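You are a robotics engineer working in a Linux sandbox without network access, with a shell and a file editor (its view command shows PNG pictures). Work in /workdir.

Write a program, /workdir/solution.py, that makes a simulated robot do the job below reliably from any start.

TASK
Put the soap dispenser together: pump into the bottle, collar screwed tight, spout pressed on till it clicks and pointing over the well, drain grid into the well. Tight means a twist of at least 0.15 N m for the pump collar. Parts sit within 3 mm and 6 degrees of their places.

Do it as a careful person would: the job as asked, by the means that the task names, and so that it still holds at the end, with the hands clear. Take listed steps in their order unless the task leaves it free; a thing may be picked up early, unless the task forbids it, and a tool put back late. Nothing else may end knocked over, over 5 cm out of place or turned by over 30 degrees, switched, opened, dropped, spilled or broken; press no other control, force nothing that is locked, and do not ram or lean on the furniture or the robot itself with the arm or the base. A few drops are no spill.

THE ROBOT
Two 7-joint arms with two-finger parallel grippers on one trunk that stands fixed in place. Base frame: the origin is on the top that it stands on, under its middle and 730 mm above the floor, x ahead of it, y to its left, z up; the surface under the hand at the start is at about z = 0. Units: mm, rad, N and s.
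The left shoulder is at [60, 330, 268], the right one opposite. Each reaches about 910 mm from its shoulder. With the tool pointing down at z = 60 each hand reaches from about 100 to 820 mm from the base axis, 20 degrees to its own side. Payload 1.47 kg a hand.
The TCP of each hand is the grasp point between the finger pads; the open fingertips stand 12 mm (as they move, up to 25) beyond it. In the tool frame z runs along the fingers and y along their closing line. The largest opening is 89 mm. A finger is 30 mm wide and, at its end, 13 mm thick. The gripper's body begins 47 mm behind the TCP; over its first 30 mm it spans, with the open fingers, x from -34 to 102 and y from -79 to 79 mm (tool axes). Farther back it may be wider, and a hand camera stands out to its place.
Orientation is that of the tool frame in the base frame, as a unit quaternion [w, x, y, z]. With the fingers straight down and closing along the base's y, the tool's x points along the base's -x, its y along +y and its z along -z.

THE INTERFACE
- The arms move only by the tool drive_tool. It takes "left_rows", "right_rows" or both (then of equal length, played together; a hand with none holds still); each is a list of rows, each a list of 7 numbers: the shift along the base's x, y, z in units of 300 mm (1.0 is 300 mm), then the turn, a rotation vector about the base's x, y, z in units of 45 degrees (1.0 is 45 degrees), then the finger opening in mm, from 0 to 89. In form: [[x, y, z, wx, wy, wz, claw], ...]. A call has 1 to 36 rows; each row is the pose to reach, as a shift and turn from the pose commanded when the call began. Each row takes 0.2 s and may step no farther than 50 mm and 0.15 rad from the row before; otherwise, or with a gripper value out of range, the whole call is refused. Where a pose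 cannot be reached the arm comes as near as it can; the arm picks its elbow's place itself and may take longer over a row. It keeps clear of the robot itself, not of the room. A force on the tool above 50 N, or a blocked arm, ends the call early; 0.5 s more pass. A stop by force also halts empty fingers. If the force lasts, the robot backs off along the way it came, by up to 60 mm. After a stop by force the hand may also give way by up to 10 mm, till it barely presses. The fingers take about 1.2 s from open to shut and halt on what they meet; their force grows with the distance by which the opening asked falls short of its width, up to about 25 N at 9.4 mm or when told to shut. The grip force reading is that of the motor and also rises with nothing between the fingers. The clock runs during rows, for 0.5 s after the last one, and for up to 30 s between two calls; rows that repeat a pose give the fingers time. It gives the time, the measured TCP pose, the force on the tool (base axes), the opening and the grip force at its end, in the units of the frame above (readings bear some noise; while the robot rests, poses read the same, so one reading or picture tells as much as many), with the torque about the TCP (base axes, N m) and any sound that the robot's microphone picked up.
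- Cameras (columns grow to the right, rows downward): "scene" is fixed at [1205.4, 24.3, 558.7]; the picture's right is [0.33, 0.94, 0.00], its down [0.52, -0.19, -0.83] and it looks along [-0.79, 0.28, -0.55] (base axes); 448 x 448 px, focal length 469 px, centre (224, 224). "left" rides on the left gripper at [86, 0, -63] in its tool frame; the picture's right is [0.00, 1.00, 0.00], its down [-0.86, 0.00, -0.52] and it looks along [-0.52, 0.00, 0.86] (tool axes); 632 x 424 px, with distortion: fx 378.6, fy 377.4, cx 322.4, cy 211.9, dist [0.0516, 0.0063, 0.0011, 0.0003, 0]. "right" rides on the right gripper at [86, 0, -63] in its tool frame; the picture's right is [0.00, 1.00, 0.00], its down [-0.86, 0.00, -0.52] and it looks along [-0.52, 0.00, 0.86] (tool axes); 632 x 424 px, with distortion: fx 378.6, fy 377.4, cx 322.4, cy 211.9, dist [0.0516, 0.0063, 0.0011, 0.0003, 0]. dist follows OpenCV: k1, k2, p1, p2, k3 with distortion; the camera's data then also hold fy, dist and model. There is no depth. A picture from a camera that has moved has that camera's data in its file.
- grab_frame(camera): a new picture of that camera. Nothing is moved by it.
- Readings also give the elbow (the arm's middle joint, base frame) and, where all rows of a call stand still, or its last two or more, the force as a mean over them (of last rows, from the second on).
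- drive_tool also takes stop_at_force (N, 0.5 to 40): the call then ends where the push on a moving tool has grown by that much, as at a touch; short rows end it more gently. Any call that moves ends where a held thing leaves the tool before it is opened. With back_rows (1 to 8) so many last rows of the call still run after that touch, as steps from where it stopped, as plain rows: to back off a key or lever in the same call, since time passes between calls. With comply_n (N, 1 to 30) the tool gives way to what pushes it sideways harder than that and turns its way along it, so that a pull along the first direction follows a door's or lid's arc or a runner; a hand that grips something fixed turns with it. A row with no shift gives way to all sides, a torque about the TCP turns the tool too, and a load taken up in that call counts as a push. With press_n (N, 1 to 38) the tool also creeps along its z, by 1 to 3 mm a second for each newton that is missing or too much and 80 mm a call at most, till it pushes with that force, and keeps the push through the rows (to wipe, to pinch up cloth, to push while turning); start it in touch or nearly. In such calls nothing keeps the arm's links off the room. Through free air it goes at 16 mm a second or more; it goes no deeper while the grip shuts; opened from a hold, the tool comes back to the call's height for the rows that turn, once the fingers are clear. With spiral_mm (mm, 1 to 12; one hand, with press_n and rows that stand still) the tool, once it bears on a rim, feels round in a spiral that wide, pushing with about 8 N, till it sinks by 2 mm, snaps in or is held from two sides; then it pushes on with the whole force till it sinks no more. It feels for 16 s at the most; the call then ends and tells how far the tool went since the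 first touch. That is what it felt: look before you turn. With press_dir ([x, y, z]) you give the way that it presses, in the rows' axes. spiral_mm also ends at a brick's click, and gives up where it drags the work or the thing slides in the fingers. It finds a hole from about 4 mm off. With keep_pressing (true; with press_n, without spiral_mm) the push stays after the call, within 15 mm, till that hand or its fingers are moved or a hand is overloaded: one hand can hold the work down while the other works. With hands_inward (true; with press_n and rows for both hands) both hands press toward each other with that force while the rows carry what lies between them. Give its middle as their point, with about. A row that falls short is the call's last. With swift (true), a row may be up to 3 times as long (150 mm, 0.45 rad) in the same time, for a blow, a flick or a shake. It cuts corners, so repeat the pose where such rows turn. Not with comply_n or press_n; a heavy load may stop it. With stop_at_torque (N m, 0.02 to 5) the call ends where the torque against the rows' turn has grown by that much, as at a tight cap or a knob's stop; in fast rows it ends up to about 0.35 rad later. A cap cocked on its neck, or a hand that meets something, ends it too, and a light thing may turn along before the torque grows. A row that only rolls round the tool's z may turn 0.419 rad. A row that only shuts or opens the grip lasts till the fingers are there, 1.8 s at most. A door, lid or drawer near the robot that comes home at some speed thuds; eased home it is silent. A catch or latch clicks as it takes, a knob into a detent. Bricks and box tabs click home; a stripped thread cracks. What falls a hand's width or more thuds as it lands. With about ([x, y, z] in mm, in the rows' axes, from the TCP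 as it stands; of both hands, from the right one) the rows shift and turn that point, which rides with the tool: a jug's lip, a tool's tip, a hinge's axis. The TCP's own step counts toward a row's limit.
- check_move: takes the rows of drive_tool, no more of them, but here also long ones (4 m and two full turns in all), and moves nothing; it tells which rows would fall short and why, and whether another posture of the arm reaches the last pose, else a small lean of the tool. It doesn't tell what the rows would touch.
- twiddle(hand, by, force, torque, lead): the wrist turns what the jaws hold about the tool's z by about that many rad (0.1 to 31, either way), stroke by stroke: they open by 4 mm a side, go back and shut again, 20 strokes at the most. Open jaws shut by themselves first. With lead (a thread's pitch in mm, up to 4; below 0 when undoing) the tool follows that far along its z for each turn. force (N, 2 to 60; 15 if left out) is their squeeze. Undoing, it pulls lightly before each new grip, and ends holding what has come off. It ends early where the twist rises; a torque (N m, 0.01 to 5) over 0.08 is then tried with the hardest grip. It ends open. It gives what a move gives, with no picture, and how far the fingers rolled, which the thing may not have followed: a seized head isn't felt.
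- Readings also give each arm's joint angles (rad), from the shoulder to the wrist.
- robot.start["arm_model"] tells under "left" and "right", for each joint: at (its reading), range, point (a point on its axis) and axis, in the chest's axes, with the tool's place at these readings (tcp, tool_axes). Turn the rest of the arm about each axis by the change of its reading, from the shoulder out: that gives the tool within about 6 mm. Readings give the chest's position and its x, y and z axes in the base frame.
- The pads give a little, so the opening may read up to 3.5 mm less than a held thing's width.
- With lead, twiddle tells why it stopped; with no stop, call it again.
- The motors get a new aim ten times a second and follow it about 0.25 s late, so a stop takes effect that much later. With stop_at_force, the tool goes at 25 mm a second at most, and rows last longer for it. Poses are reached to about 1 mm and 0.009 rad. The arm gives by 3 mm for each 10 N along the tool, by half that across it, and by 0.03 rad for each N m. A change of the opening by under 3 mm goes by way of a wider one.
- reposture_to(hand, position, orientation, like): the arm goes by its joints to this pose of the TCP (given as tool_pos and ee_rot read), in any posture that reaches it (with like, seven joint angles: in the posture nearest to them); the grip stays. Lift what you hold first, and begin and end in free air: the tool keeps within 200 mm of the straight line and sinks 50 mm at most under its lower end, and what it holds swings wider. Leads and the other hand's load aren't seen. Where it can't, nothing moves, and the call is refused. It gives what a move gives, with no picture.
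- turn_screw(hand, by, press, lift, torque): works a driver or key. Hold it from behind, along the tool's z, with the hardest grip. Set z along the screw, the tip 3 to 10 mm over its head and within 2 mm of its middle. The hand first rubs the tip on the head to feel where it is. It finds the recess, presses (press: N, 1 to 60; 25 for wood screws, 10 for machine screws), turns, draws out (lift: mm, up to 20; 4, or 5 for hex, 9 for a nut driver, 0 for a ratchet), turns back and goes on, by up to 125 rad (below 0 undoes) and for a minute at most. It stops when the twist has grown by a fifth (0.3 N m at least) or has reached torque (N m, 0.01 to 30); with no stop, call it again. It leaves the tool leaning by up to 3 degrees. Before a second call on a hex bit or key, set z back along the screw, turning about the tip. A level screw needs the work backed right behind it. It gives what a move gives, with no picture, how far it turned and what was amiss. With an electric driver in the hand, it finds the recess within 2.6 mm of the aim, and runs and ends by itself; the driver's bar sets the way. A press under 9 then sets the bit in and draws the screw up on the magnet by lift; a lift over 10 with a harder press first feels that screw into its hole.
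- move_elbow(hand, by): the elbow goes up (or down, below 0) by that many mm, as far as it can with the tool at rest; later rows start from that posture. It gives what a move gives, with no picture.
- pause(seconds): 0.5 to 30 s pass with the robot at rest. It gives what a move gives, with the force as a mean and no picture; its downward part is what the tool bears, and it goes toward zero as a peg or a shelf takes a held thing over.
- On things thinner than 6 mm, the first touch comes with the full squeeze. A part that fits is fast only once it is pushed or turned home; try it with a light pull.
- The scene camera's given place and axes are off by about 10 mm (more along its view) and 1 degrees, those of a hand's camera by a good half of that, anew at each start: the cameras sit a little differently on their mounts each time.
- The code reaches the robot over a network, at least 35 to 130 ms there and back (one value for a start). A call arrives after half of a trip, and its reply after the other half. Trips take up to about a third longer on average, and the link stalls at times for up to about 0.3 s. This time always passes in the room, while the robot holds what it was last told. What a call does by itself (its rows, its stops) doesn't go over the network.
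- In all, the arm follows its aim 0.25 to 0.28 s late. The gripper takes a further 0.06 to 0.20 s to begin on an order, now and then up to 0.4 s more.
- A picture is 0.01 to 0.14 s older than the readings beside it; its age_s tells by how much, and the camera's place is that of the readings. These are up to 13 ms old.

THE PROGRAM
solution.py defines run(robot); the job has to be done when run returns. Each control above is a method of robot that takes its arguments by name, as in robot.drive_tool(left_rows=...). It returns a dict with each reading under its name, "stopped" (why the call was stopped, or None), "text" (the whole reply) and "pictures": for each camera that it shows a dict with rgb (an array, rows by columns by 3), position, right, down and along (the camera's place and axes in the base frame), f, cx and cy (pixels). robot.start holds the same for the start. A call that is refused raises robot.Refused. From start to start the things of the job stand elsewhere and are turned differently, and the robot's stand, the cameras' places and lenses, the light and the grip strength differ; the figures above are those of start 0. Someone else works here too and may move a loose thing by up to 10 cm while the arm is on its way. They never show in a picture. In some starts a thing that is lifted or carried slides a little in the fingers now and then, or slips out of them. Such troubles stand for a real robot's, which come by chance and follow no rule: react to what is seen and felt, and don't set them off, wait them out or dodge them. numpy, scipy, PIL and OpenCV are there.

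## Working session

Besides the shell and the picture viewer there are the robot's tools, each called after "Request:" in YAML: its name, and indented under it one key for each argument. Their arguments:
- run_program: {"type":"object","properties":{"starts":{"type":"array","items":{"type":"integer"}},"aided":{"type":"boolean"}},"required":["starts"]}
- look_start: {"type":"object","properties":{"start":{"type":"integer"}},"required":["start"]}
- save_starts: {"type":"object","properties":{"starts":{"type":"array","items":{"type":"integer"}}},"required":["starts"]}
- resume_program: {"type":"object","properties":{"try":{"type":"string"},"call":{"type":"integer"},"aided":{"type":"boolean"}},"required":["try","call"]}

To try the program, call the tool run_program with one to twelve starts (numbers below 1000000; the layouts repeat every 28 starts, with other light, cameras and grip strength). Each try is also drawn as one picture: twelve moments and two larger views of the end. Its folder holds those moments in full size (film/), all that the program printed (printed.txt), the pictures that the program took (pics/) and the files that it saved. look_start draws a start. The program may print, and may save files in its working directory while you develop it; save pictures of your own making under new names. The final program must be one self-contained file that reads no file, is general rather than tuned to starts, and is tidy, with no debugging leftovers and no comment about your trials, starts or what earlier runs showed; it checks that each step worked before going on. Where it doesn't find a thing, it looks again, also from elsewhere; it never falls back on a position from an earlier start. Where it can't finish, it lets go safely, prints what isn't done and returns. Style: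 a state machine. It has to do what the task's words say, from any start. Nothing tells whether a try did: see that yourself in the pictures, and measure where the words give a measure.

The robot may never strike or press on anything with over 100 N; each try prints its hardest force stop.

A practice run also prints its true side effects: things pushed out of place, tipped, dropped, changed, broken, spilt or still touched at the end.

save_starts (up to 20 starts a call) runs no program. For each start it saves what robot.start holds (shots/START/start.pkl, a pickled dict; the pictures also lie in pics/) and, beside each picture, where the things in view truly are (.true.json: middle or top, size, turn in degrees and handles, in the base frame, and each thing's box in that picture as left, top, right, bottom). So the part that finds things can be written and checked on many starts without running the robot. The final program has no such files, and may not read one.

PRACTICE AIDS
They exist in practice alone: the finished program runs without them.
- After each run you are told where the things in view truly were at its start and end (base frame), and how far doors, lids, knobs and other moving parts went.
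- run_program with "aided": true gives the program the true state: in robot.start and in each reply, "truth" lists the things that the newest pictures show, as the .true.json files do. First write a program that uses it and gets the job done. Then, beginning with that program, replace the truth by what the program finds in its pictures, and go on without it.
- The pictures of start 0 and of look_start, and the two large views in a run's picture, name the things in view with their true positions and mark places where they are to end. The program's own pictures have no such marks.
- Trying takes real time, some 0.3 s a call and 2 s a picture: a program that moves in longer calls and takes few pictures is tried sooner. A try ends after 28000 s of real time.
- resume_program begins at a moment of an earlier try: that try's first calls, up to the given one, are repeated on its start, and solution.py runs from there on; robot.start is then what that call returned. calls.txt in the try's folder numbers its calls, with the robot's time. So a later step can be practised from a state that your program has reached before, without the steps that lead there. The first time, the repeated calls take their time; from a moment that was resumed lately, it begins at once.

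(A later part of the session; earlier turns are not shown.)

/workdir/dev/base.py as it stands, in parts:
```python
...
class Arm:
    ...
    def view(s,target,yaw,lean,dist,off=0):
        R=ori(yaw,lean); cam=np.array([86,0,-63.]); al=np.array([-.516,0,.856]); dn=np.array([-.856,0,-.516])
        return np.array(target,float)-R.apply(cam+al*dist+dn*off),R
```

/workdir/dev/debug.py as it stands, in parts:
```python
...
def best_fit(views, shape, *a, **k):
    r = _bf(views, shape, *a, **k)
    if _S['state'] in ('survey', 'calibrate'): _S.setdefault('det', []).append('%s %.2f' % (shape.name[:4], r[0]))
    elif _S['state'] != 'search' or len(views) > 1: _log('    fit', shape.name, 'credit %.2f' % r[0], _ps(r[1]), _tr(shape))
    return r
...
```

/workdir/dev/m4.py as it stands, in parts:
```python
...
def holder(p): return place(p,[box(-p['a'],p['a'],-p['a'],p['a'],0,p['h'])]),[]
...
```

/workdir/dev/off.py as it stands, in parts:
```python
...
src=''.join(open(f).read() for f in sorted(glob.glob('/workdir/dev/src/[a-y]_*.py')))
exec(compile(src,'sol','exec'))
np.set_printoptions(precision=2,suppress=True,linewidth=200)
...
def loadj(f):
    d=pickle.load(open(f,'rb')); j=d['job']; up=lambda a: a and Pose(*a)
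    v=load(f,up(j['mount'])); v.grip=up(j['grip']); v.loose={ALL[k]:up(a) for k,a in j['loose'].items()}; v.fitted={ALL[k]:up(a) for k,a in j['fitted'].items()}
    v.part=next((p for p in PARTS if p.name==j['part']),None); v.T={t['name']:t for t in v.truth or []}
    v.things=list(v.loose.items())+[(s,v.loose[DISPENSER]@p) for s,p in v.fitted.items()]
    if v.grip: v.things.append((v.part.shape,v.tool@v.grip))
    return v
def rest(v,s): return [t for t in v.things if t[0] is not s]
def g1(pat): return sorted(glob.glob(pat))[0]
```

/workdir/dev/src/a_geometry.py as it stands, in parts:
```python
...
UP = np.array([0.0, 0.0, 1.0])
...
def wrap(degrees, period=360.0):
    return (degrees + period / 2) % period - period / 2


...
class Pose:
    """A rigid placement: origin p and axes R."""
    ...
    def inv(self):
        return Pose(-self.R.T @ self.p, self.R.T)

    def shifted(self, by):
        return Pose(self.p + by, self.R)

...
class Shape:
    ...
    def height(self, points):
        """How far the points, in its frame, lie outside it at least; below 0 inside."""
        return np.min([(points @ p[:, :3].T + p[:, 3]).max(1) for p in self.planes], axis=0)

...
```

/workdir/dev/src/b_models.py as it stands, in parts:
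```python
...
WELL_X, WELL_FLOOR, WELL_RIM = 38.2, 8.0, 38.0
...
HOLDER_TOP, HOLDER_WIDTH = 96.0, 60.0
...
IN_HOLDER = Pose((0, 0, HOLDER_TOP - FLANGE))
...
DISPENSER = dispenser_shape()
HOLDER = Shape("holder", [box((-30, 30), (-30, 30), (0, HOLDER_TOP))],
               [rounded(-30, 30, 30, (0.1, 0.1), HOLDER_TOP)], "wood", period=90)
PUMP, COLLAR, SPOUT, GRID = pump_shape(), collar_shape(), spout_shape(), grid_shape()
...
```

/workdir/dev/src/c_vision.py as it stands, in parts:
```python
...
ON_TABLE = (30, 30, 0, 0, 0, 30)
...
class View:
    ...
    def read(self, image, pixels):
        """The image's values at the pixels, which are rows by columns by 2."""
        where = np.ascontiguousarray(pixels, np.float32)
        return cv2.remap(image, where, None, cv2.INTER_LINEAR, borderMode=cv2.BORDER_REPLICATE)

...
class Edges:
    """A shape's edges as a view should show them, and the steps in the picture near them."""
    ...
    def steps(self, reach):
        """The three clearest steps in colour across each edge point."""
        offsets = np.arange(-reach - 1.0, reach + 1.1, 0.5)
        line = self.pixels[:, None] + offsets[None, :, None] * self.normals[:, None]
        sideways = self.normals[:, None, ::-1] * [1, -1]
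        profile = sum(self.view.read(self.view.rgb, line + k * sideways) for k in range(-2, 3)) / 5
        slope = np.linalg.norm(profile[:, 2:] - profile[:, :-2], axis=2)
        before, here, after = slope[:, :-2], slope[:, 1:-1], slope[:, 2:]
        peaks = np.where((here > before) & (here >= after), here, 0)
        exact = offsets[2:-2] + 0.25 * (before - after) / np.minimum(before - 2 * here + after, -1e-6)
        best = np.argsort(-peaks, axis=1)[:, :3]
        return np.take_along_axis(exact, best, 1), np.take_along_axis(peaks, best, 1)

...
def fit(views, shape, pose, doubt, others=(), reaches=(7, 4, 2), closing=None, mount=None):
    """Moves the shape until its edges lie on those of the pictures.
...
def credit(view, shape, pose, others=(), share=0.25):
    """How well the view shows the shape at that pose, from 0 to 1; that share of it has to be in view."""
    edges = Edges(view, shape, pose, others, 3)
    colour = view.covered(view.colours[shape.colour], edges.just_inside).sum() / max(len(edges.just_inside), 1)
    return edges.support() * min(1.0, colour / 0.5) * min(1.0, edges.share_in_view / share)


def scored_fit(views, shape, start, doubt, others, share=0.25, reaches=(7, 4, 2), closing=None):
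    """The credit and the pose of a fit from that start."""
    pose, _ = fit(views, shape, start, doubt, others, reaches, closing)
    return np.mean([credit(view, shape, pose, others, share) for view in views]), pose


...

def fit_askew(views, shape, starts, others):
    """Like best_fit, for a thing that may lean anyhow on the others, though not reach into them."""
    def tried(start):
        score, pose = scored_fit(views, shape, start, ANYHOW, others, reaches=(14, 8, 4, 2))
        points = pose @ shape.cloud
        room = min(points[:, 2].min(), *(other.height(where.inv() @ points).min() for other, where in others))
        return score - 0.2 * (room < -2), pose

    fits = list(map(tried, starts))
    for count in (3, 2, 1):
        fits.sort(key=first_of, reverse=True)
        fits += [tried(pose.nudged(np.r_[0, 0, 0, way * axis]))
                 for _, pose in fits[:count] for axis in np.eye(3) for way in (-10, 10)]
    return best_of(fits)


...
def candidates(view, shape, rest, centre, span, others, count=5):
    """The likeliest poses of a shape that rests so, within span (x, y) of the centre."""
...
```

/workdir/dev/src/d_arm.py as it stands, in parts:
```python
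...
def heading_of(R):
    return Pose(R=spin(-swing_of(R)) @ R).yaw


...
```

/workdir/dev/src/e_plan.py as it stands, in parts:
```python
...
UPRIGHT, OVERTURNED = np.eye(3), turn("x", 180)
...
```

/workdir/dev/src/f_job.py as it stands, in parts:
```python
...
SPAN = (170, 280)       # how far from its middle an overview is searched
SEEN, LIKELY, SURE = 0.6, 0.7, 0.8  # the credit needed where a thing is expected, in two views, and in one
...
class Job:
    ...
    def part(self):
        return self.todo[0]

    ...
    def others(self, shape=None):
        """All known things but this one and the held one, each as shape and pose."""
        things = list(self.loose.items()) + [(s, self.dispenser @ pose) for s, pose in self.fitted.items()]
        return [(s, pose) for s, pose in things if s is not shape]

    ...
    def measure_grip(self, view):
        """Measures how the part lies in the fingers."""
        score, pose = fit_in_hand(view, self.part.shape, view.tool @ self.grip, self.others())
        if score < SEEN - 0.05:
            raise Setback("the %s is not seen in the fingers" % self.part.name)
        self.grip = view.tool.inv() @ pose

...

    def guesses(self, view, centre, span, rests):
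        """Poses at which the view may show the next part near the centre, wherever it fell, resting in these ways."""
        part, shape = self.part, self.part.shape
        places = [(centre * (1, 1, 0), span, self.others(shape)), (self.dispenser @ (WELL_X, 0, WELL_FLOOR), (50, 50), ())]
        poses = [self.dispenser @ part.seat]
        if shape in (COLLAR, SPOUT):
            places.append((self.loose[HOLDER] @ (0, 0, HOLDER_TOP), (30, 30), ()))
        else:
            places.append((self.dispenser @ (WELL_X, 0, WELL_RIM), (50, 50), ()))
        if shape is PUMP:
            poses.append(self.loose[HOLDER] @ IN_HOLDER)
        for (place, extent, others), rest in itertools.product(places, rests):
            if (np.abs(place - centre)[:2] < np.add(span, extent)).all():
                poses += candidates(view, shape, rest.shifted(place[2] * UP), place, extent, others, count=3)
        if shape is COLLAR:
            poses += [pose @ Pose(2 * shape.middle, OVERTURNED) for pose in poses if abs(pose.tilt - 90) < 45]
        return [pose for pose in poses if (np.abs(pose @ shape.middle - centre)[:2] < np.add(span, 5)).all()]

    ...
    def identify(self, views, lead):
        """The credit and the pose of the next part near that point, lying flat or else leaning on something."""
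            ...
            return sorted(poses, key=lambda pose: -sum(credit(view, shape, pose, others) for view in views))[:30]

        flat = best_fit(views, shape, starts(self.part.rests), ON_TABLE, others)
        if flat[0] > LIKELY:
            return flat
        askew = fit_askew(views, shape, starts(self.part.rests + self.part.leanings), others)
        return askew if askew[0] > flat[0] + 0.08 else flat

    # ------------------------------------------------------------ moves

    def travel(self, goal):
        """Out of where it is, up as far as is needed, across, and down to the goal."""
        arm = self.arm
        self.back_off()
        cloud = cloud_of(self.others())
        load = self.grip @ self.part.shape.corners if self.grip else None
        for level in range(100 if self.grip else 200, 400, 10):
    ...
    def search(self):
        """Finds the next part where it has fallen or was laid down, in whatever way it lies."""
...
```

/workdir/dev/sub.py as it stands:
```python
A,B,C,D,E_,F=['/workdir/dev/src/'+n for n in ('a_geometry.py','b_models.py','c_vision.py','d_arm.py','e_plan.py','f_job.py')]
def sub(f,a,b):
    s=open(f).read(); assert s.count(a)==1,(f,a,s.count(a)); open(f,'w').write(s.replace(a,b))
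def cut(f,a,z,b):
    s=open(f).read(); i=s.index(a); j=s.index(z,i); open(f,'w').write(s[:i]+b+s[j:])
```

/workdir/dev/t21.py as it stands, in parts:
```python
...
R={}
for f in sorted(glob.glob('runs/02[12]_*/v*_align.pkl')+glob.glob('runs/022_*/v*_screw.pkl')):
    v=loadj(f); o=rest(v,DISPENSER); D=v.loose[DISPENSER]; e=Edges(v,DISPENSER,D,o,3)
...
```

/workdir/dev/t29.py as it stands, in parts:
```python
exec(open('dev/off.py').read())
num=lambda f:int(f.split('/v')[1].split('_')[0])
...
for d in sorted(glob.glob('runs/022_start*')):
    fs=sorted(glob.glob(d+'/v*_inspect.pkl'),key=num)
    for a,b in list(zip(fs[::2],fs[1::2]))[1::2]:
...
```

View /workdir/dev/o.png

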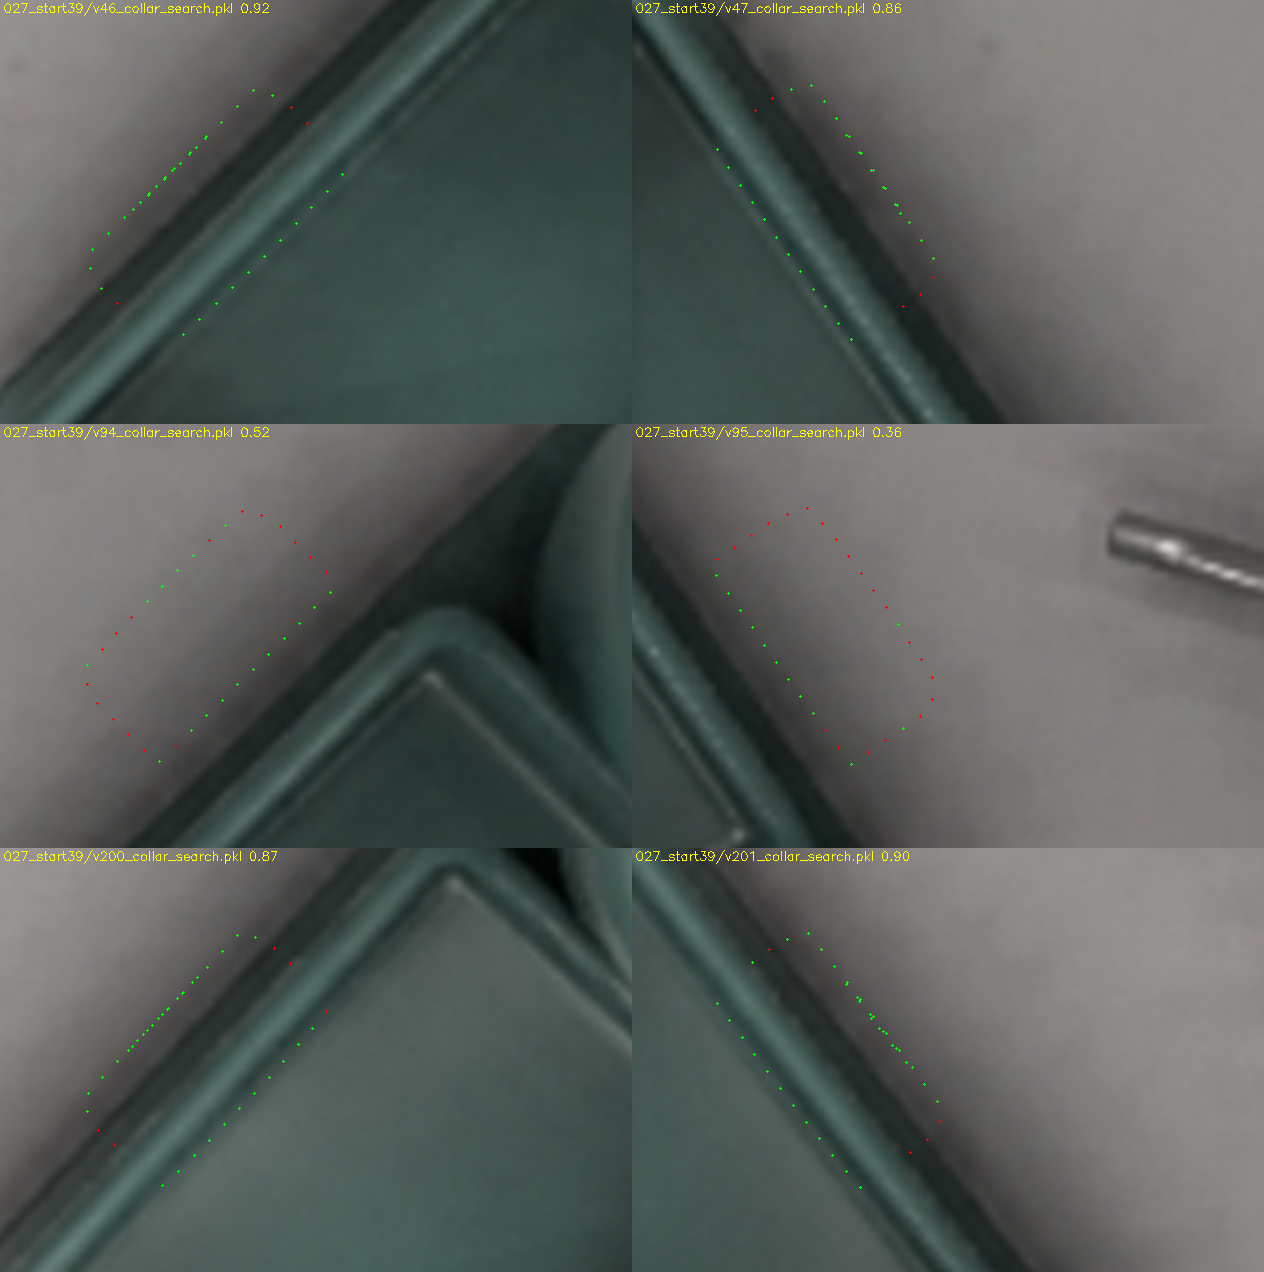

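```bash
cd /workdir; cat > dev/t30.py <<'EOF'
exec(open('dev/off.py').read())
num=lambda f:int(f.split('/v')[1].split('_')[0])
_src=src.replace("peaks = np.where((here > before) & (here >= after), here, 0)","peaks = np.where((here > before) & (here >= after), here - MODE[0] * slope.min(1, keepdims=True), 0)")
MODE=[0]; exec(compile(_src,'sol','exec')); exec(open('dev/off.py').read().split("exec(compile(src,'sol','exec'))")[1])
class FJ(Job):
    def __init__(s,v):
        s.loose=dict(v.loose); s.fitted=dict(v.fitted); s.todo=[v.part]; s.grip=None
if sys.argv[1]=='pos':
    R={}
    for d in sorted(glob.glob('runs/02[67]_start*')):
        fs=sorted(glob.glob(d+'/v*_pick.pkl')+glob.glob(d+'/v*_align.pkl')+glob.glob(d+'/v*_inspect.pkl')+glob.glob(d+'/v*_survey.pkl'),key=num)
        if d.endswith('39'): fs=fs[:10]
        for f in fs[:44:2]:
            v=loadj(f); st=f.split('_')[-1][:-4]
            for shape,pose in v.things:
                if shape is not v.part.shape and shape is not DISPENSER and st!='survey': continue
                o=rest(v,shape)
                if Edges(v,shape,pose,o,3).share_in_view<0.4: continue
                row=[]
                for m in (0,1):
                    MODE[0]=m; row.append(scored_fit([v],shape,pose,ON_TABLE if st in('pick','survey') else (2,2,2,1,1,2),o,reaches=(4,2))[0])
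                if row[0]>0.62: R.setdefault((shape.name,st),[]).append(row)
    for k,r in sorted(R.items()):
        r=np.array(r); print(k,len(r),'mean',r.mean(0),'p10',np.percentile(r,10,axis=0),'worst drop %.2f'%(r[:,0]-r[:,1]).max())
else:
    for d,pat in (('027_start39','collar'),('026_start26','spout'),('026_start27','pump')):
        fs=[f for f in sorted(glob.glob('runs/%s/v*_%s_search.pkl'%(d,pat)),key=num)]; R=[]
        for a,b in zip(fs,fs[1:]):
            va,vb=loadj(a),loadj(b)
            if num(b)!=num(a)+1 or max(va.tool.p[2],vb.tool.p[2])>200 or abs(wrap(heading_of(vb.tool.R)-heading_of(va.tool.R))-100)>10: continue
            lead=np.r_[((va.aim+vb.aim)/2)[:2],15]; j=FJ(va); shape=va.part.shape; o=j.others()
            g=[p for v in (va,vb) for p in j.guesses(v,lead,(45,45),va.part.rests)]; row=[]
            for m in (0,1):
                MODE[0]=m; st=sorted(g,key=lambda p:-sum(credit(v,shape,p,o) for v in (va,vb)))[:8]
                s,p=best_fit([va,vb],shape,st,ON_TABLE,o); row.append(s)
            R.append(row)
            if len(R)>=22: break
        R=np.array(R); print(d,len(R)); print(np.sort(R[:,0])[::-1][:12]); print(np.sort(R[:,1])[::-1][:12],flush=True)
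EOF
(timeout 570 python dev/t30.py pos > /tmp/pos.txt 2>&1 &) ; timeout 570 python dev/t30.py neg; sleep 5; cat /tmp/pos.txt
```

```text
027_start39 22
[0.55 0.54 0.53 0.51 0.47 0.45 0.44 0.39 0.37 0.36 0.34 0.33]
[0.42 0.42 0.41 0.39 0.39 0.39 0.39 0.39 0.32 0.28 0.25 0.24]
026_start26 22
[0.59 0.58 0.57 0.56 0.56 0.55 0.53 0.52 0.51 0.5  0.5  0.49]
[0.56 0.55 0.46 0.44 0.43 0.41 0.4  0.38 0.37 0.35 0.33 0.32]
026_start27 15
[0.46 0.42 0.41 0.4  0.38 0.38 0.34 0.33 0.33 0.32 0.29 0.28]
[0.36 0.35 0.27 0.27 0.26 0.25 0.25 0.24 0.21 0.21 0.19 0.18]
('collar', 'align') 17 mean [0.98 0.98] p10 [0.95 0.95] worst drop 0.02
('collar', 'inspect') 24 mean [0.9  0.89] p10 [0.82 0.82] worst drop 0.06
('collar', 'pick') 24 mean [0.96 0.96] p10 [0.87 0.88] worst drop 0.03
('collar', 'survey') 48 mean [0.95 0.94] p10 [0.89 0.86] worst drop 0.09
('dispenser', 'align') 42 mean [0.96 0.95] p10 [0.89 0.89] worst drop 0.17
('dispenser', 'inspect') 57 mean [0.95 0.94] p10 [0.87 0.85] worst drop 0.07
('dispenser', 'pick') 31 mean [0.83 0.8 ] p10 [0.72 0.68] worst drop 0.24
('dispenser', 'survey') 92 mean [0.95 0.95] p10 [0.87 0.86] worst drop 0.06
('grid', 'align') 10 mean [0.8  0.79] p10 [0.69 0.68] worst drop 0.02
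('grid', 'inspect') 9 mean [0.98 0.98] p10 [0.96 0.95] worst drop 0.00
('grid', 'pick') 11 mean [0.83 0.83] p10 [0.78 0.77] worst drop 0.01
('grid', 'survey') 63 mean [0.97 0.97] p10 [0.91 0.91] worst drop 0.00
('holder', 'survey') 25 mean [0.96 0.95] p10 [0.91 0.89] worst drop 0.05
('pump', 'align') 15 mean [0.75 0.73] p10 [0.65 0.64] worst drop 0.08
('pump', 'inspect') 15 mean [0.94 0.94] p10 [0.91 0.91] worst drop 0.03
('pump', 'pick') 20 mean [0.87 0.86] p10 [0.78 0.78] worst drop 0.06
('pump', 'survey') 45 mean [0.92 0.91] p10 [0.87 0.85] worst drop 0.07
('spout', 'align') 12 mean [0.93 0.91] p10 [0.86 0.86] worst drop 0.03
('spout', 'inspect') 11 mean [0.9  0.89] p10 [0.87 0.86] worst drop 0.02
('spout', 'pick') 15 mean [0.84 0.83] p10 [0.7  0.74] worst drop 0.04
('spout', 'survey') 61 mean [0.88 0.87] p10 [0.81 0.79] worst drop 0.05
```

```bash
cd /workdir; python - <<'EOF'
import re,glob
import numpy as np
R={}
for f in sorted(glob.glob('/workdir/runs/02[2-7]_start*/log.txt')):
    st='';prev=None
    for l in open(f):
        if l.startswith('=='): st=l.split()[1]
        if l.startswith('!!') and 'left the tool' in l or 'FORCED' in l: break
        m=re.search(r'(held|fit) (\w+) credit ([\d.]+)',l)
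        if m and st in('align','pick','inspect','screw'):
            k=(st,m.group(1),m.group(2))
            if prev==k and R[k]: R[k][-1]=max(R[k][-1],(float(m.group(3)),f[14:26]))
            else: R.setdefault(k,[]).append((float(m.group(3)),f[14:26]))
            prev=k
        else: prev=None
for k,r in sorted(R.items()):
    r=sorted(r); print(k,len(r),'median %.2f'%r[len(r)//2][0],r[:5])
EOF
```

```text
('align', 'fit', 'dispenser') 162 median 0.97 [(0.59, '022_start20/'), (0.62, '022_start12/'), (0.64, '022_start20/'), (0.68, '022_start14/'), (0.72, '022_start23/')]
('align', 'held', 'collar') 46 median 0.98 [(0.81, '027_start37/'), (0.81, '027_start37/'), (0.91, '027_start35/'), (0.92, '022_start22/'), (0.93, '027_start35/')]
('align', 'held', 'grid') 45 median 0.86 [(0.7, '027_start30/'), (0.74, '027_start30/'), (0.79, '022_start12/'), (0.8, '022_start22/'), (0.81, '022_start13/')]
('align', 'held', 'pump') 52 median 0.77 [(0.65, '022_start13/'), (0.65, '022_start13/'), (0.66, '022_start22/'), (0.66, '027_start35/'), (0.68, '022_start22/')]
('align', 'held', 'spout') 42 median 0.95 [(0.87, '027_start30/'), (0.89, '022_start18/'), (0.89, '022_start22/'), (0.89, '027_start30/'), (0.89, '027_start37/')]
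('inspect', 'fit', 'collar') 47 median 0.93 [(0.86, '027_start29/'), (0.86, '027_start32/'), (0.87, '027_start35/'), (0.88, '025_start2/l'), (0.88, '027_start36/')]
('inspect', 'fit', 'dispenser') 113 median 0.93 [(0.67, '022_start12/'), (0.81, '025_start2/l'), (0.81, '027_start36/'), (0.81, '027_start36/'), (0.83, '022_start20/')]
('inspect', 'fit', 'grid') 20 median 0.97 [(0.9, '022_start20/'), (0.92, '022_start22/'), (0.94, '022_start12/'), (0.95, '022_start13/'), (0.96, '022_start18/')]
('inspect', 'fit', 'pump') 26 median 0.94 [(0.85, '022_start12/'), (0.87, '022_start13/'), (0.9, '022_start22/'), (0.91, '025_start7/l'), (0.91, '027_start38/')]
('inspect', 'fit', 'spout') 40 median 0.90 [(0.8, '022_start13/'), (0.81, '022_start13/'), (0.82, '022_start22/'), (0.83, '022_start12/'), (0.83, '022_start22/')]
('pick', 'fit', 'collar') 56 median 0.99 [(0.0, '022_start16/'), (0.0, '025_start2/l'), (0.81, '027_start30/'), (0.89, '027_start37/'), (0.92, '022_start20/')]
('pick', 'fit', 'grid') 47 median 0.85 [(0.15, '022_start22/'), (0.22, '022_start17/'), (0.46, '027_start29/'), (0.68, '027_start30/'), (0.74, '027_start35/')]
('pick', 'fit', 'pump') 68 median 0.90 [(0.8, '025_start7/l'), (0.81, '027_start35/'), (0.82, '022_start22/'), (0.83, '022_start16/'), (0.83, '022_start20/')]
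('pick', 'fit', 'spout') 42 median 0.89 [(0.77, '027_start35/'), (0.78, '022_start22/'), (0.8, '027_start36/'), (0.81, '022_start12/'), (0.82, '022_start20/')]
('screw', 'fit', 'dispenser') 24 median 0.97 [(0.87, '027_start35/'), (0.91, '022_start20/'), (0.91, '025_start7/l'), (0.94, '027_start30/'), (0.94, '027_start37/')]
```

```bash
cd /workdir; cat > /tmp/ch11.py <<'EOF'
exec(open('/workdir/dev/sub.py').read())
sub(C,"peaks = np.where((here > before) & (here >= after), here, 0)","peaks = np.where((here > before) & (here >= after), here - slope.min(1, keepdims=True), 0)")
sub(C,'''"""The three clearest steps in colour across each edge point."""''','''"""The three clearest steps in colour across each edge point; the even slope of a shadow does not count."""''')
sub(F,"if score < SEEN - 0.05:","if score < SEEN - 0.1:")
EOF
python /tmp/ch11.py; cat > /tmp/v.py <<'EOF'
exec(open('dev/off.py').read())
class FJ(Job):
    def __init__(s,v):
        s.loose=dict(v.loose); s.fitted=dict(v.fitted); s.todo=[v.part]; s.grip=None
def overlap(shape, pose, others):
    points = pose @ shape.cloud
    depths = [points[:, 2].min()]
    for other, where in others:
        depths += [other.height(where.inv() @ points).min(), shape.height(pose.inv() @ where @ other.cloud).min()]
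    return -min(depths)
for d,ns in (('027_start39',(46,47)),('027_start39',(66,67)),('027_start39',(94,95)),('027_start39',(120,121)),('027_start39',(173,174)),('027_start39',(200,201)),('026_start26',(88,89)),('026_start26',(90,91)),('026_start26',(93,94)),('026_start26',(95,96)),('026_start26',(97,98)),('026_start26',(99,100))):
    vs=[loadj(g1('runs/%s/v%d_*'%(d,n))) for n in ns]; j=FJ(vs[0]); lead=np.r_[((vs[0].aim+vs[1].aim)/2)[:2],15]
    t=time.time(); s,p=j.identify(vs,lead); shape=j.part.shape
    print(d,ns,'%.2f'%s,p.p,'%.0f'%p.tilt,'overlap %.1f'%overlap(shape,p,j.others()),[len(Edges(v,shape,p,j.others(),3).points) for v in vs],'%.0fs'%(time.time()-t),flush=True)
EOF
timeout 570 python /tmp/v.py
```

```text
027_start39 (46, 47) 0.82 [617.82 395.06  18.  ] 90 overlap 4.2 [38, 35] 3s
027_start39 (66, 67) 0.35 [628.76 309.45  24.75] 127 overlap 2.0 [53, 35] 14s
027_start39 (94, 95) 0.79 [636.47 396.22  18.  ] 90 overlap 4.8 [33, 33] 3s
027_start39 (120, 121) 0.80 [619.35 402.02  18.  ] 90 overlap 4.5 [38, 34] 2s
027_start39 (173, 174) 0.56 [536.41 272.14  30.13] 73 overlap -3.4 [83, 38] 27s
027_start39 (200, 201) 0.82 [619.09 342.64  18.  ] 90 overlap 4.6 [38, 39] 3s
026_start26 (88, 89) 0.41 [546.12  98.72  12.99] 90 overlap -0.1 [128, 142] 27s
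026_start26 (90, 91) 0.31 [655.18 350.62  32.  ] 180 overlap 5.8 [90, 104] 43s
026_start26 (93, 94) 0.55 [550.36 134.28  12.99] 90 overlap -0.1 [112, 93] 37s
026_start26 (95, 96) 0.51 [549.52 129.31  22.68] 119 overlap -0.9 [176, 155] 27s
026_start26 (97, 98) 0.49 [638.9  309.11  12.99] 90 overlap 10.3 [94, 103] 24s
026_start26 (99, 100) 0.47 [635.03 388.64  12.99] 90 overlap 10.5 [100, 118] 42s
```

```bash
cd /workdir; cat > /tmp/ch12.py <<'EOF'
exec(open('/workdir/dev/sub.py').read())
sub(C,'''def fit_askew(views, shape, starts, others):''','''def overlaps(shape, pose, others):
    """Whether the thing, so placed, would reach into the table or into one of the others."""
    points = pose @ shape.cloud
    return points[:, 2].min() < -3 or any(
        min(other.height(where.inv() @ points).min(), shape.height(pose.inv() @ where @ other.cloud).min()) < -3
        for other, where in others if np.linalg.norm(where.p - pose.p) < 260)


def fit_askew(views, shape, starts, others):''')
cut(C,'''        points = pose @ shape.cloud
        room = min(''','''
    fits = list(map(tried, starts))''','''        return score - 0.25 * overlaps(shape, pose, others), pose
''')
cut(F,'''    def guesses(self, view''','''    # ------------------------------------------------------------ moves''','''    def homes(self):
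        """The poses of the next part if it has dropped straight into its place, or back into the holder."""
        return [self.dispenser @ self.part.seat] + [self.loose[HOLDER] @ IN_HOLDER] * (self.part.shape is PUMP)

    def guesses(self, view, centre, span, rests):
        """Poses at which the view may show the next part near the centre, wherever it fell, resting in these ways."""
        shape, poses = self.part.shape, []
        small = shape in (COLLAR, SPOUT)
        perch = self.loose[HOLDER] @ (0, 0, HOLDER_TOP) if small else self.dispenser @ (WELL_X, 0, WELL_RIM)
        places = [(centre * (1, 1, 0), span, self.others()), (perch, (30, 30) if small else (50, 50), ()),
                  (self.dispenser @ (WELL_X, 0, WELL_FLOOR), (50, 50), ())]
        for (place, extent, others), rest in itertools.product(places, rests):
            if (np.abs(place - centre)[:2] < np.add(span, extent)).all():
                poses += candidates(view, shape, rest.shifted(place[2] * UP), place, extent, others, count=3)
        if shape is COLLAR:
            poses += [pose @ Pose(2 * shape.middle, OVERTURNED) for pose in poses if abs(pose.tilt - 90) < 45]
        return [pose for pose in poses if (np.abs(pose @ shape.middle - centre)[:2] < np.add(span, 5)).all()]

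    def leads(self, view, rests):
        """The places in an overview that look most like the next part, resting in these ways."""
        shape = self.part.shape
        fits = [scored_fit([view], shape, start, ON_TABLE, self.others(), share=0.5)
                for start in self.homes() + self.guesses(view, view.aim, SPAN, rests)]
        return [pose @ shape.middle for score, pose in sorted(fits, key=first_of, reverse=True)[:6] if score > 0.47]

    def identify(self, views, lead):
        """The credit and the pose of the next part near that point, lying flat or else leaning on something."""
        shape, others = self.part.shape, self.others()

        def starts(rests):
            poses = [pose for view in views for pose in self.guesses(view, lead, (45, 45), rests)]
            return sorted(poses, key=lambda pose: -sum(credit(view, shape, pose, others) for view in views))[:24]

        flats = [fit(views, shape, start, ON_TABLE, others)[0] for start in starts(self.part.rests)]
        flats = [pose for pose in flats if not overlaps(shape, pose, others)]
        flat = best_fit(views, shape, flats + self.homes(), ON_TABLE, others)
        if flat[0] > LIKELY:
            return flat
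        askew = fit_askew(views, shape, flats[:8] + starts(self.part.leanings), others)
        return askew if askew[0] > flat[0] + 0.08 else flat

''')
EOF
python /tmp/ch12.py; cat > dev/t31.py <<'EOF'
exec(open('dev/off.py').read())
num=lambda f:int(f.split('/v')[1].split('_')[0])
class FJ(Job):
    def __init__(s,v):
        s.loose=dict(v.loose); s.fitted=dict(v.fitted); s.todo=[v.part]; s.grip=None
cases=[]
for d in sorted(glob.glob('runs/02[1-7]_start*')):
    fs=sorted(glob.glob(d+'/v*.pkl'),key=num); last=None
    for k,f in enumerate(fs):
        if f.endswith('pick.pkl') and fs[k-1].endswith('search.pkl') and fs[k-2].endswith('search.pkl'):
            p=loadj(f); t=p.T.get(NM[p.part.shape]); key=t and (p.part.name,round(t['centre'][0]/15),round(t['centre'][1]/15),round(t['tilt']/10))
            if t and key!=last or d.endswith('39'): cases.append((fs[k-2],fs[k-1],p.loose[p.part.shape],t)); last=key
print(len(cases))
for a,b,old,t in cases[int(sys.argv[1])::2]:
    vs=[loadj(a),loadj(b)]; j=FJ(vs[0]); shape=j.part.shape; lead=old@shape.middle
    if min(Edges(v,shape,old,[],3).share_in_view for v in vs)<0.5 or vs[1].tool.p[2]>280: continue
    t0=time.time(); s,p=j.identify(vs,lead)
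    print(a[5:-11],'%.2f'%s,(p@shape.middle).round(),'tilt %.0f'%p.tilt,'d_old %.0f'%np.linalg.norm(p@shape.middle-lead),t and (t['centre'][:2],t['tilt']),'%.0fs'%(time.time()-t0),flush=True)
EOF
(timeout 570 python dev/t31.py 0 > /tmp/a.txt 2>&1 &) ; timeout 570 python dev/t31.py 1 > /tmp/b.txt 2>&1; sleep 8; sort /tmp/a.txt /tmp/b.txt
```

```text
021_start11/v110_spout 0.76 [691. 214.   8.] tilt 90 d_old 0 ([691.0, 213.0], 90) 8s
021_start11/v117_spout 0.87 [737. 302.  12.] tilt 0 d_old 0 ([738.0, 302.0], 0) 7s
021_start11/v66_spout 0.77 [692. 148.  12.] tilt 180 d_old 1 ([692.0, 147.0], 180) 8s
021_start11/v73_spout 0.86 [736. 224.  12.] tilt 180 d_old 0 ([736.0, 224.0], 180) 8s
021_start11/v80_spout 0.74 [734. 308.  11.] tilt 90 d_old 0 ([735.0, 308.0], 90) 8s
021_start3/v72_spout 0.73 [621. 314. 150.] tilt 0 d_old 1 ([622.0, 314.0], 0) 6s
021_start8/v37_spout 0.83 [736. 216.  12.] tilt 0 d_old 0 ([736.0, 216.0], 0) 8s
022_start16/v26_collar 0.93 [582.  82.   8.] tilt 180 d_old 0 ([583.0, 82.0], 180) 5s
022_start16/v33_collar 0.82 [636. -79.  18.] tilt 90 d_old 2 ([637.0, -79.0], 90) 3s
022_start16/v40_collar 0.87 [737. 323.   8.] tilt 180 d_old 0 ([737.0, 323.0], 180) 4s
022_start16/v47_collar 0.87 [605. 595.  18.] tilt 90 d_old 0 ([605.0, 595.0], 90) 3s
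022_start16/v66_collar 0.92 [638. -82.   8.] tilt 0 d_old 0 ([639.0, -83.0], 0) 3s
024_start24/v14_pump 0.78 [668. 161.  10.] tilt 84 d_old 0 ([669.0, 161.0], 83) 3s
024_start24/v62_collar 0.74 [686. 244.  15.] tilt 139 d_old 6 ([684.0, 243.0], 180) 25s
024_start24/v69_collar 0.82 [653. -77.   8.] tilt 180 d_old 0 ([653.0, -77.0], 180) 4s
024_start25/v118_grid 0.74 [769. 412.  16.] tilt 155 d_old 0 ([769.0, 412.0], 156) 18s
024_start25/v125_grid 0.80 [637. 584.  17.] tilt 0 d_old 0 ([637.0, 584.0], 0) 13s
024_start25/v145_grid 0.84 [592. 582.  17.] tilt 0 d_old 0 ([591.0, 583.0], 0) 16s
024_start25/v19_pump 0.71 [651. 275.  10.] tilt 84 d_old 2 ([651.0, 276.0], 83) 3s
024_start25/v34_collar 0.93 [655. 114.   8.] tilt 0 d_old 0 ([655.0, 114.0], 0) 4s
024_start25/v58_spout 0.79 [689. 358.  12.] tilt 180 d_old 0 ([688.0, 359.0], 180) 9s
024_start25/v85_spout 0.89 [696. 634.  12.] tilt 0 d_old 0 ([696.0, 635.0], 0) 6s
024_start26/v66_pump 0.74 [673. 187.  10.] tilt 84 d_old 1 ([674.0, 187.0], 83) 3s
024_start26/v73_pump 0.87 [601. 631.  12.] tilt 84 d_old 0 ([601.0, 631.0], 84) 19s
024_start27/v326_pump 0.88 [697. 220.  18.] tilt 99 d_old 0 ([697.0, 220.0], 99) 23s
024_start27/v333_pump 0.89 [627. 504.  12.] tilt 83 d_old 0 ([627.0, 504.0], 83) 17s
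024_start27/v348_collar 0.99 [598. 115.   8.] tilt 0 d_old 0 ([599.0, 114.0], 0) 5s
024_start27/v366_spout 0.92 [670. 171.  12.] tilt 0 d_old 0 ([671.0, 171.0], 0) 5s
026_start24/v110_spout 0.93 [688. 159.  12.] tilt 0 d_old 0 ([689.0, 159.0], 0) 8s
026_start24/v125_grid 0.79 [684. 452.  17.] tilt 0 d_old 0 ([684.0, 452.0], 0) 22s
026_start24/v137_grid 0.86 [594. 322.  25.] tilt 0 d_old 0 ([594.0, 346.0], 0) 23s
026_start24/v21_pump 0.73 [593. 140.  10.] tilt 84 d_old 0 ([595.0, 141.0], 83) 3s
026_start24/v41_collar 0.76 [ 743. -129.    8.] tilt 0 d_old 0 ([744.0, -128.0], 0) 3s
026_start24/v68_collar 0.73 [575. 615.   8.] tilt 0 d_old 0 ([576.0, 615.0], 0) 3s
026_start24/v92_collar 0.74 [579. 606.   8.] tilt 0 d_old 0 ([579.0, 607.0], 0) 3s
026_start26/v14_pump 0.77 [696. 227.  10.] tilt 84 d_old 0 ([697.0, 227.0], 83) 3s
026_start26/v21_pump 0.76 [603. 603.  10.] tilt 84 d_old 0 ([604.0, 603.0], 83) 3s
026_start26/v43_collar 0.70 [723. 161.   8.] tilt 180 d_old 0 ([723.0, 161.0], 180) 4s
026_start26/v56_collar 0.94 [625. 544.   8.] tilt 0 d_old 0 ([626.0, 544.0], 0) 4s
026_start26/v63_collar 0.94 [619. 537.   8.] tilt 180 d_old 0 ([619.0, 537.0], 180) 4s
026_start26/v70_collar 0.80 [590. 636.  18.] tilt 90 d_old 0 ([591.0, 636.0], 90) 3s
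026_start3/v104_grid 0.78 [633. 594.  17.] tilt 0 d_old 0 ([634.0, 594.0], 0) 17s
026_start3/v14_pump 0.75 [567. 130.  15.] tilt 81 d_old 0 ([567.0, 130.0], 80) 24s
026_start3/v29_collar 0.85 [754. 148.   8.] tilt 180 d_old 0 ([755.0, 149.0], 180) 5s
026_start3/v36_collar 0.96 [639. 582.  18.] tilt 90 d_old 0 ([639.0, 582.0], 90) 3s
026_start3/v55_spout 0.77 [521.  95.  17.] tilt 1 d_old 0 ([521.0, 95.0], 1) 30s
026_start3/v70_grid 0.91 [738. 382.  18.] tilt 179 d_old 1 ([738.0, 382.0], 180) 93s
026_start3/v97_grid 0.91 [665. 541.  18.] tilt 156 d_old 1 ([665.0, 541.0], 156) 78s
027_start31/v24_collar 0.70 [776.  72.   8.] tilt 180 d_old 2 ([776.0, 73.0], 0) 2s
027_start36/v37_spout 0.75 [584. 160.  14.] tilt 172 d_old 0 ([585.0, 159.0], 180) 33s
027_start36/v52_spout 0.73 [735. 242.  10.] tilt 90 d_old 0 ([736.0, 242.0], 90) 8s
027_start36/v61_spout 0.85 [736. 244.  12.] tilt 0 d_old 0 ([737.0, 245.0], 0) 8s
027_start39/v173_collar 0.55 [526. 275.  23.] tilt 73 d_old 21 ([2151.0, 1237.0], 90) 21s
59
59
```

```bash
cd /workdir; ls; wc -l dev/src/*.py; cat dev/build.sh; awk 'length>120 {print FILENAME": "FNR": "length}' dev/src/*.py
```

```text
__pycache__
dev
pics
runs
shots
solution.py
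start0
  144 dev/src/a_geometry.py
   91 dev/src/b_models.py
  368 dev/src/c_vision.py
  155 dev/src/d_arm.py
  359 dev/src/e_plan.py
  535 dev/src/f_job.py
 1652 total
#!/bin/bash
cd /workdir
cat dev/src/[a-y]_*.py > solution.py
[ "$1" = debug ] && cat dev/debug.py >> solution.py
[ -n "$2" ] && cat $2 >> solution.py
python -m py_compile solution.py && wc -l solution.py
dev/src/e_plan.py: 133: 122
dev/src/e_plan.py: 359: 123
```

```bash
cd /workdir; cat dev/src/a_geometry.py dev/src/b_models.py
```

```text
"""Assembles the soap dispenser with the left arm: pump, collar, spout, drain grid.

Every part is a small model of convex solids whose edges are fitted to the pictures of the
hand camera. Units are mm, N and degrees unless a name says otherwise.
"""
import dataclasses
import functools
import itertools
import re

import cv2
import numpy as np
from scipy.spatial import ConvexHull, cKDTree
from scipy.spatial.transform import Rotation

UP = np.array([0.0, 0.0, 1.0])


# ---------------------------------------------------------------------------- geometry

def turn(axis, degrees):
    return Rotation.from_euler(axis, degrees, degrees=True).as_matrix()


def spin(vector):
    return cv2.Rodrigues(np.radians(vector))[0]


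def wrap(degrees, period=360.0):
    return (degrees + period / 2) % period - period / 2


def first_of(entry):
    return entry[0]


class Pose:
    """A rigid placement: origin p and axes R."""

    def __init__(self, p=(0, 0, 0), R=None):
        self.p = np.array(p, float)
        self.R = np.eye(3) if R is None else np.array(R, float)

    def __matmul__(self, other):
        if isinstance(other, Pose):
            return Pose(self.p + self.R @ other.p, self.R @ other.R)
        return np.asarray(other, float) @ self.R.T + self.p

    def inv(self):
        return Pose(-self.R.T @ self.p, self.R.T)

    def shifted(self, by):
        return Pose(self.p + by, self.R)

    def nudged(self, step):
        """Shifted by step[:3] and turned about its origin by the rotation vector step[3:]."""
        return Pose(self.p + step[:3], spin(step[3:]) @ self.R)

    def step_to(self, other):
        swing = Rotation.from_matrix(other.R @ self.R.T).as_rotvec(degrees=True)
        return np.r_[other.p - self.p, swing]

    @property
    def yaw(self):
        return np.degrees(np.arctan2(self.R[1, 0], self.R[0, 0]))

    @property
    def tilt(self):
        return np.degrees(np.arccos(np.clip(self.R[2, 2], -1, 1)))


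def ring(radius, z, x=0.0, corners=48):
    angle = np.arange(corners) * 2 * np.pi / corners
    return np.c_[x + radius * np.cos(angle), radius * np.sin(angle), np.full(corners, z)]


def lathe(*profile, x=0.0):
    return np.vstack([ring(radius, z, x) for radius, z in profile])


def box(xs, ys, zs):
    return np.array(list(itertools.product(xs, ys, zs)), float)


def rod(start, end, radius):
    """A round bar whose axis lies in the xz plane."""
    along = np.subtract(end, start) / np.linalg.norm(np.subtract(end, start))
    rim = ring(radius, 0, corners=16) @ np.array([[0, 1, 0], np.cross(along, [0, 1, 0]), along])
    return np.vstack([rim + start, rim + end])


def rounded(x0, x1, half, radii, z, inset=0.0):
    """A rectangle with rounded corners; radii are those at x0 and at x1."""
    back, front = radii
    centres = [(x1 - front, half - front, front), (x0 + back, half - back, back),
               (x0 + back, back - half, back), (x1 - front, front - half, front)]
    arcs = []
    for quarter, (x, y, radius) in enumerate(centres):
        angle = (quarter + np.linspace(0, 1, 6)) * np.pi / 2
        arcs.append(np.c_[x + (radius - inset) * np.cos(angle),
                          y + (radius - inset) * np.sin(angle), np.full(6, z)])
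    return np.vstack(arcs)


class Shape:
    """Convex solids, closed creases on them, and the colour of the thing."""

    def __init__(self, name, solids, creases=(), colour=None, period=360.0, outlined=None, alikes=()):
        self.name = name
        self.alikes = alikes        # moves after which it looks almost the same
        self.solids = list(solids)
        self.creases = list(creases)
        self.colour = colour
        self.period = period
        self.outlined = self.solids if outlined is None else list(outlined)
        self.planes = [np.unique(ConvexHull(s).equations.round(5), axis=0) for s in self.solids]
        self.corners = np.vstack(self.solids)
        self.middle = (self.corners.min(0) + self.corners.max(0)) / 2

    def height(self, points):
        """How far the points, in its frame, lie outside it at least; below 0 inside."""
        return np.min([(points @ p[:, :3].T + p[:, 3]).max(1) for p in self.planes], axis=0)

    def hides(self, points, eye, skin=0.4):
        """Which of the points are hidden from the eye, all in the shape's frame."""
        hidden = np.zeros(len(points), bool)
        for planes in self.planes:
            height = planes[:, :3] @ eye + planes[:, 3] + skin
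            rate = (points - eye) @ planes[:, :3].T
            crossing = -height / np.where(np.abs(rate) < 1e-9, 1e-9, rate)
            enter = np.where(rate < 0, crossing, 0).max(1)
            leave = np.where(rate >= 0, crossing, 1).min(1)
            hidden |= enter < np.minimum(leave, 1)
        return hidden

    def cloud(self):
        """Points spread over its surface."""
        spans = [np.linspace(low, high, int((high - low) / 7) + 2)
                 for low, high in zip(self.corners.min(0), self.corners.max(0))]
        points = box(*spans)
        height = self.height(points)
        return np.vstack([points[(height > -6) & (height < 1)], self.corners[::3]])


# ---------------------------------------------------------------------------- the things

NECK_X, NECK_TOP = -58.0, 105.0
WELL_X, WELL_FLOOR, WELL_RIM = 38.2, 8.0, 38.0
FLANGE, PUMP_LENGTH = 90.0, 133.0
HOLDER_TOP, HOLDER_WIDTH = 96.0, 60.0
DECK = 12.0
PITCH = 3.0
IN_HOLDER = Pose((0, 0, HOLDER_TOP - FLANGE))


def dispenser_shape():
    """Origin under the middle of its plate, x from the bottle to the well."""
    plate = np.vstack([rounded(-103, 103, 45, (22, 11.7), z, inset)
                       for z, inset in ((1.5, 0), (6.5, 0), (8, 1.5))])
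    well = np.vstack([rounded(-21, 97.5, 40.2, (8.3, 8.3), z, inset)
                      for z, inset in ((8, 0), (WELL_RIM - 2, 0), (WELL_RIM - 0.6, 0.6), (WELL_RIM, 2))])
    bottle = lathe((38.6, 8), (38.6, 78), (37.4, 80.5), (13, 92), x=NECK_X)
    neck = lathe((13, 90), (13, NECK_TOP - 0.5), x=NECK_X)
    x, y = (well[:, :2] - (WELL_X, 0)).T
    walls = [np.vstack([well[side], box(np.add(xs, WELL_X), ys, (WELL_FLOOR, WELL_RIM))])
             for side, xs, ys in ((x > 54, (54,), (-35, 35)), (x < -54, (-54,), (-35, 35)),
                                  (y > 35, (-54, 54), (35,)), (y < -35, (-54, 54), (-35,)))]
    return Shape("dispenser", [plate, bottle, neck, *walls], [ring(9.45, NECK_TOP, NECK_X)], "teal",
                 outlined=[plate, well, bottle, neck])


def pump_shape():
    """Origin at the foot of its tube."""
    solids = [lathe((3, 0), (3, 56)), lathe((3, 54), (8, 60), (8, FLANGE)),
              lathe((13, FLANGE), (13, FLANGE + 2)), lathe((7, FLANGE + 2), (7, 110)),
              lathe((5.5, 110), (5.5, 122)), lathe((4, 122), (4, 132), (3, PUMP_LENGTH))]
    return Shape("pump", solids, colour="pale", period=0)


def collar_shape():
    """Origin in the middle of its open side."""
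    body = lathe((18, 0.5), (18, 13), (16.5, 17))
    return Shape("collar", [body], [ring(7.45, 17)], "black", period=0)


def spout_shape():
    """Origin under its head, x along the nozzle."""
    head = lathe((13, 0), (13, 22), (11.5, 24))
    solids = [head, rod((11, 0, 18), (47, 0, 18), 3.5), rod((47, 0, 18), (56.5, 0, 12.5), 3.5)]
    return Shape("spout", solids, [ring(10.7, 24)], "metal",
                 alikes=[Pose(R=turn("z", yaw)) for yaw in (-4, -2, 2, 4)])


def grid_shape():
    """Origin under its middle, x along its length."""
    rails = [box((-50.8, 50.8), (side * 25.8, side * 31.8), (0.2, DECK - 0.2)) for side in (-1, 1)]
    deck = box((-50.7, 50.7), (-28, 28), (8.2, DECK - 0.6))
    tab = box((-2.7, 2.7), (-10.8, 10.8), (DECK, 33.8))
    slots = [rounded(x + 2.8, x + 9.2, 25.6, (0.1, 0.1), z) for x in range(-48, 48, 12) for z in (7.9, DECK)]
    return Shape("grid", [*rails, deck, tab], slots, "pale", period=180, alikes=[Pose((x, 0, 0)) for x in (-12, 12)])


DISPENSER = dispenser_shape()
HOLDER = Shape("holder", [box((-30, 30), (-30, 30), (0, HOLDER_TOP))],
               [rounded(-30, 30, 30, (0.1, 0.1), HOLDER_TOP)], "wood", period=90)
PUMP, COLLAR, SPOUT, GRID = pump_shape(), collar_shape(), spout_shape(), grid_shape()


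# ---------------------------------------------------------------------------- the hand

def fingertip(gap):
    """How far the fingertips stand beyond the TCP at this opening."""
    return np.sqrt(55 ** 2 - (gap / 2 - 9) ** 2) - 30


def pad_middle(gap):
    return fingertip(gap) - 8


def touches_pads(points, gap):
    """Whether any of the points, given in the tool's frame, lies against a finger."""
    x, y, z = points.T
    return ((np.abs(x) < 16) & (np.abs(y) > gap / 2 - 2) & (z < fingertip(gap))).any()


def finger_boxes(gap):
    tip = fingertip(gap)
    boxes = []
    for side in (-1, 1):
        inner = side * gap / 2
        boxes += [((-15, 15), (inner, inner + side * 6.5), (tip - 45, tip - 0.5)),
                  ((-14, 14), (inner, inner + side * 13), (tip - 60, tip - 16))]
    return boxes
```

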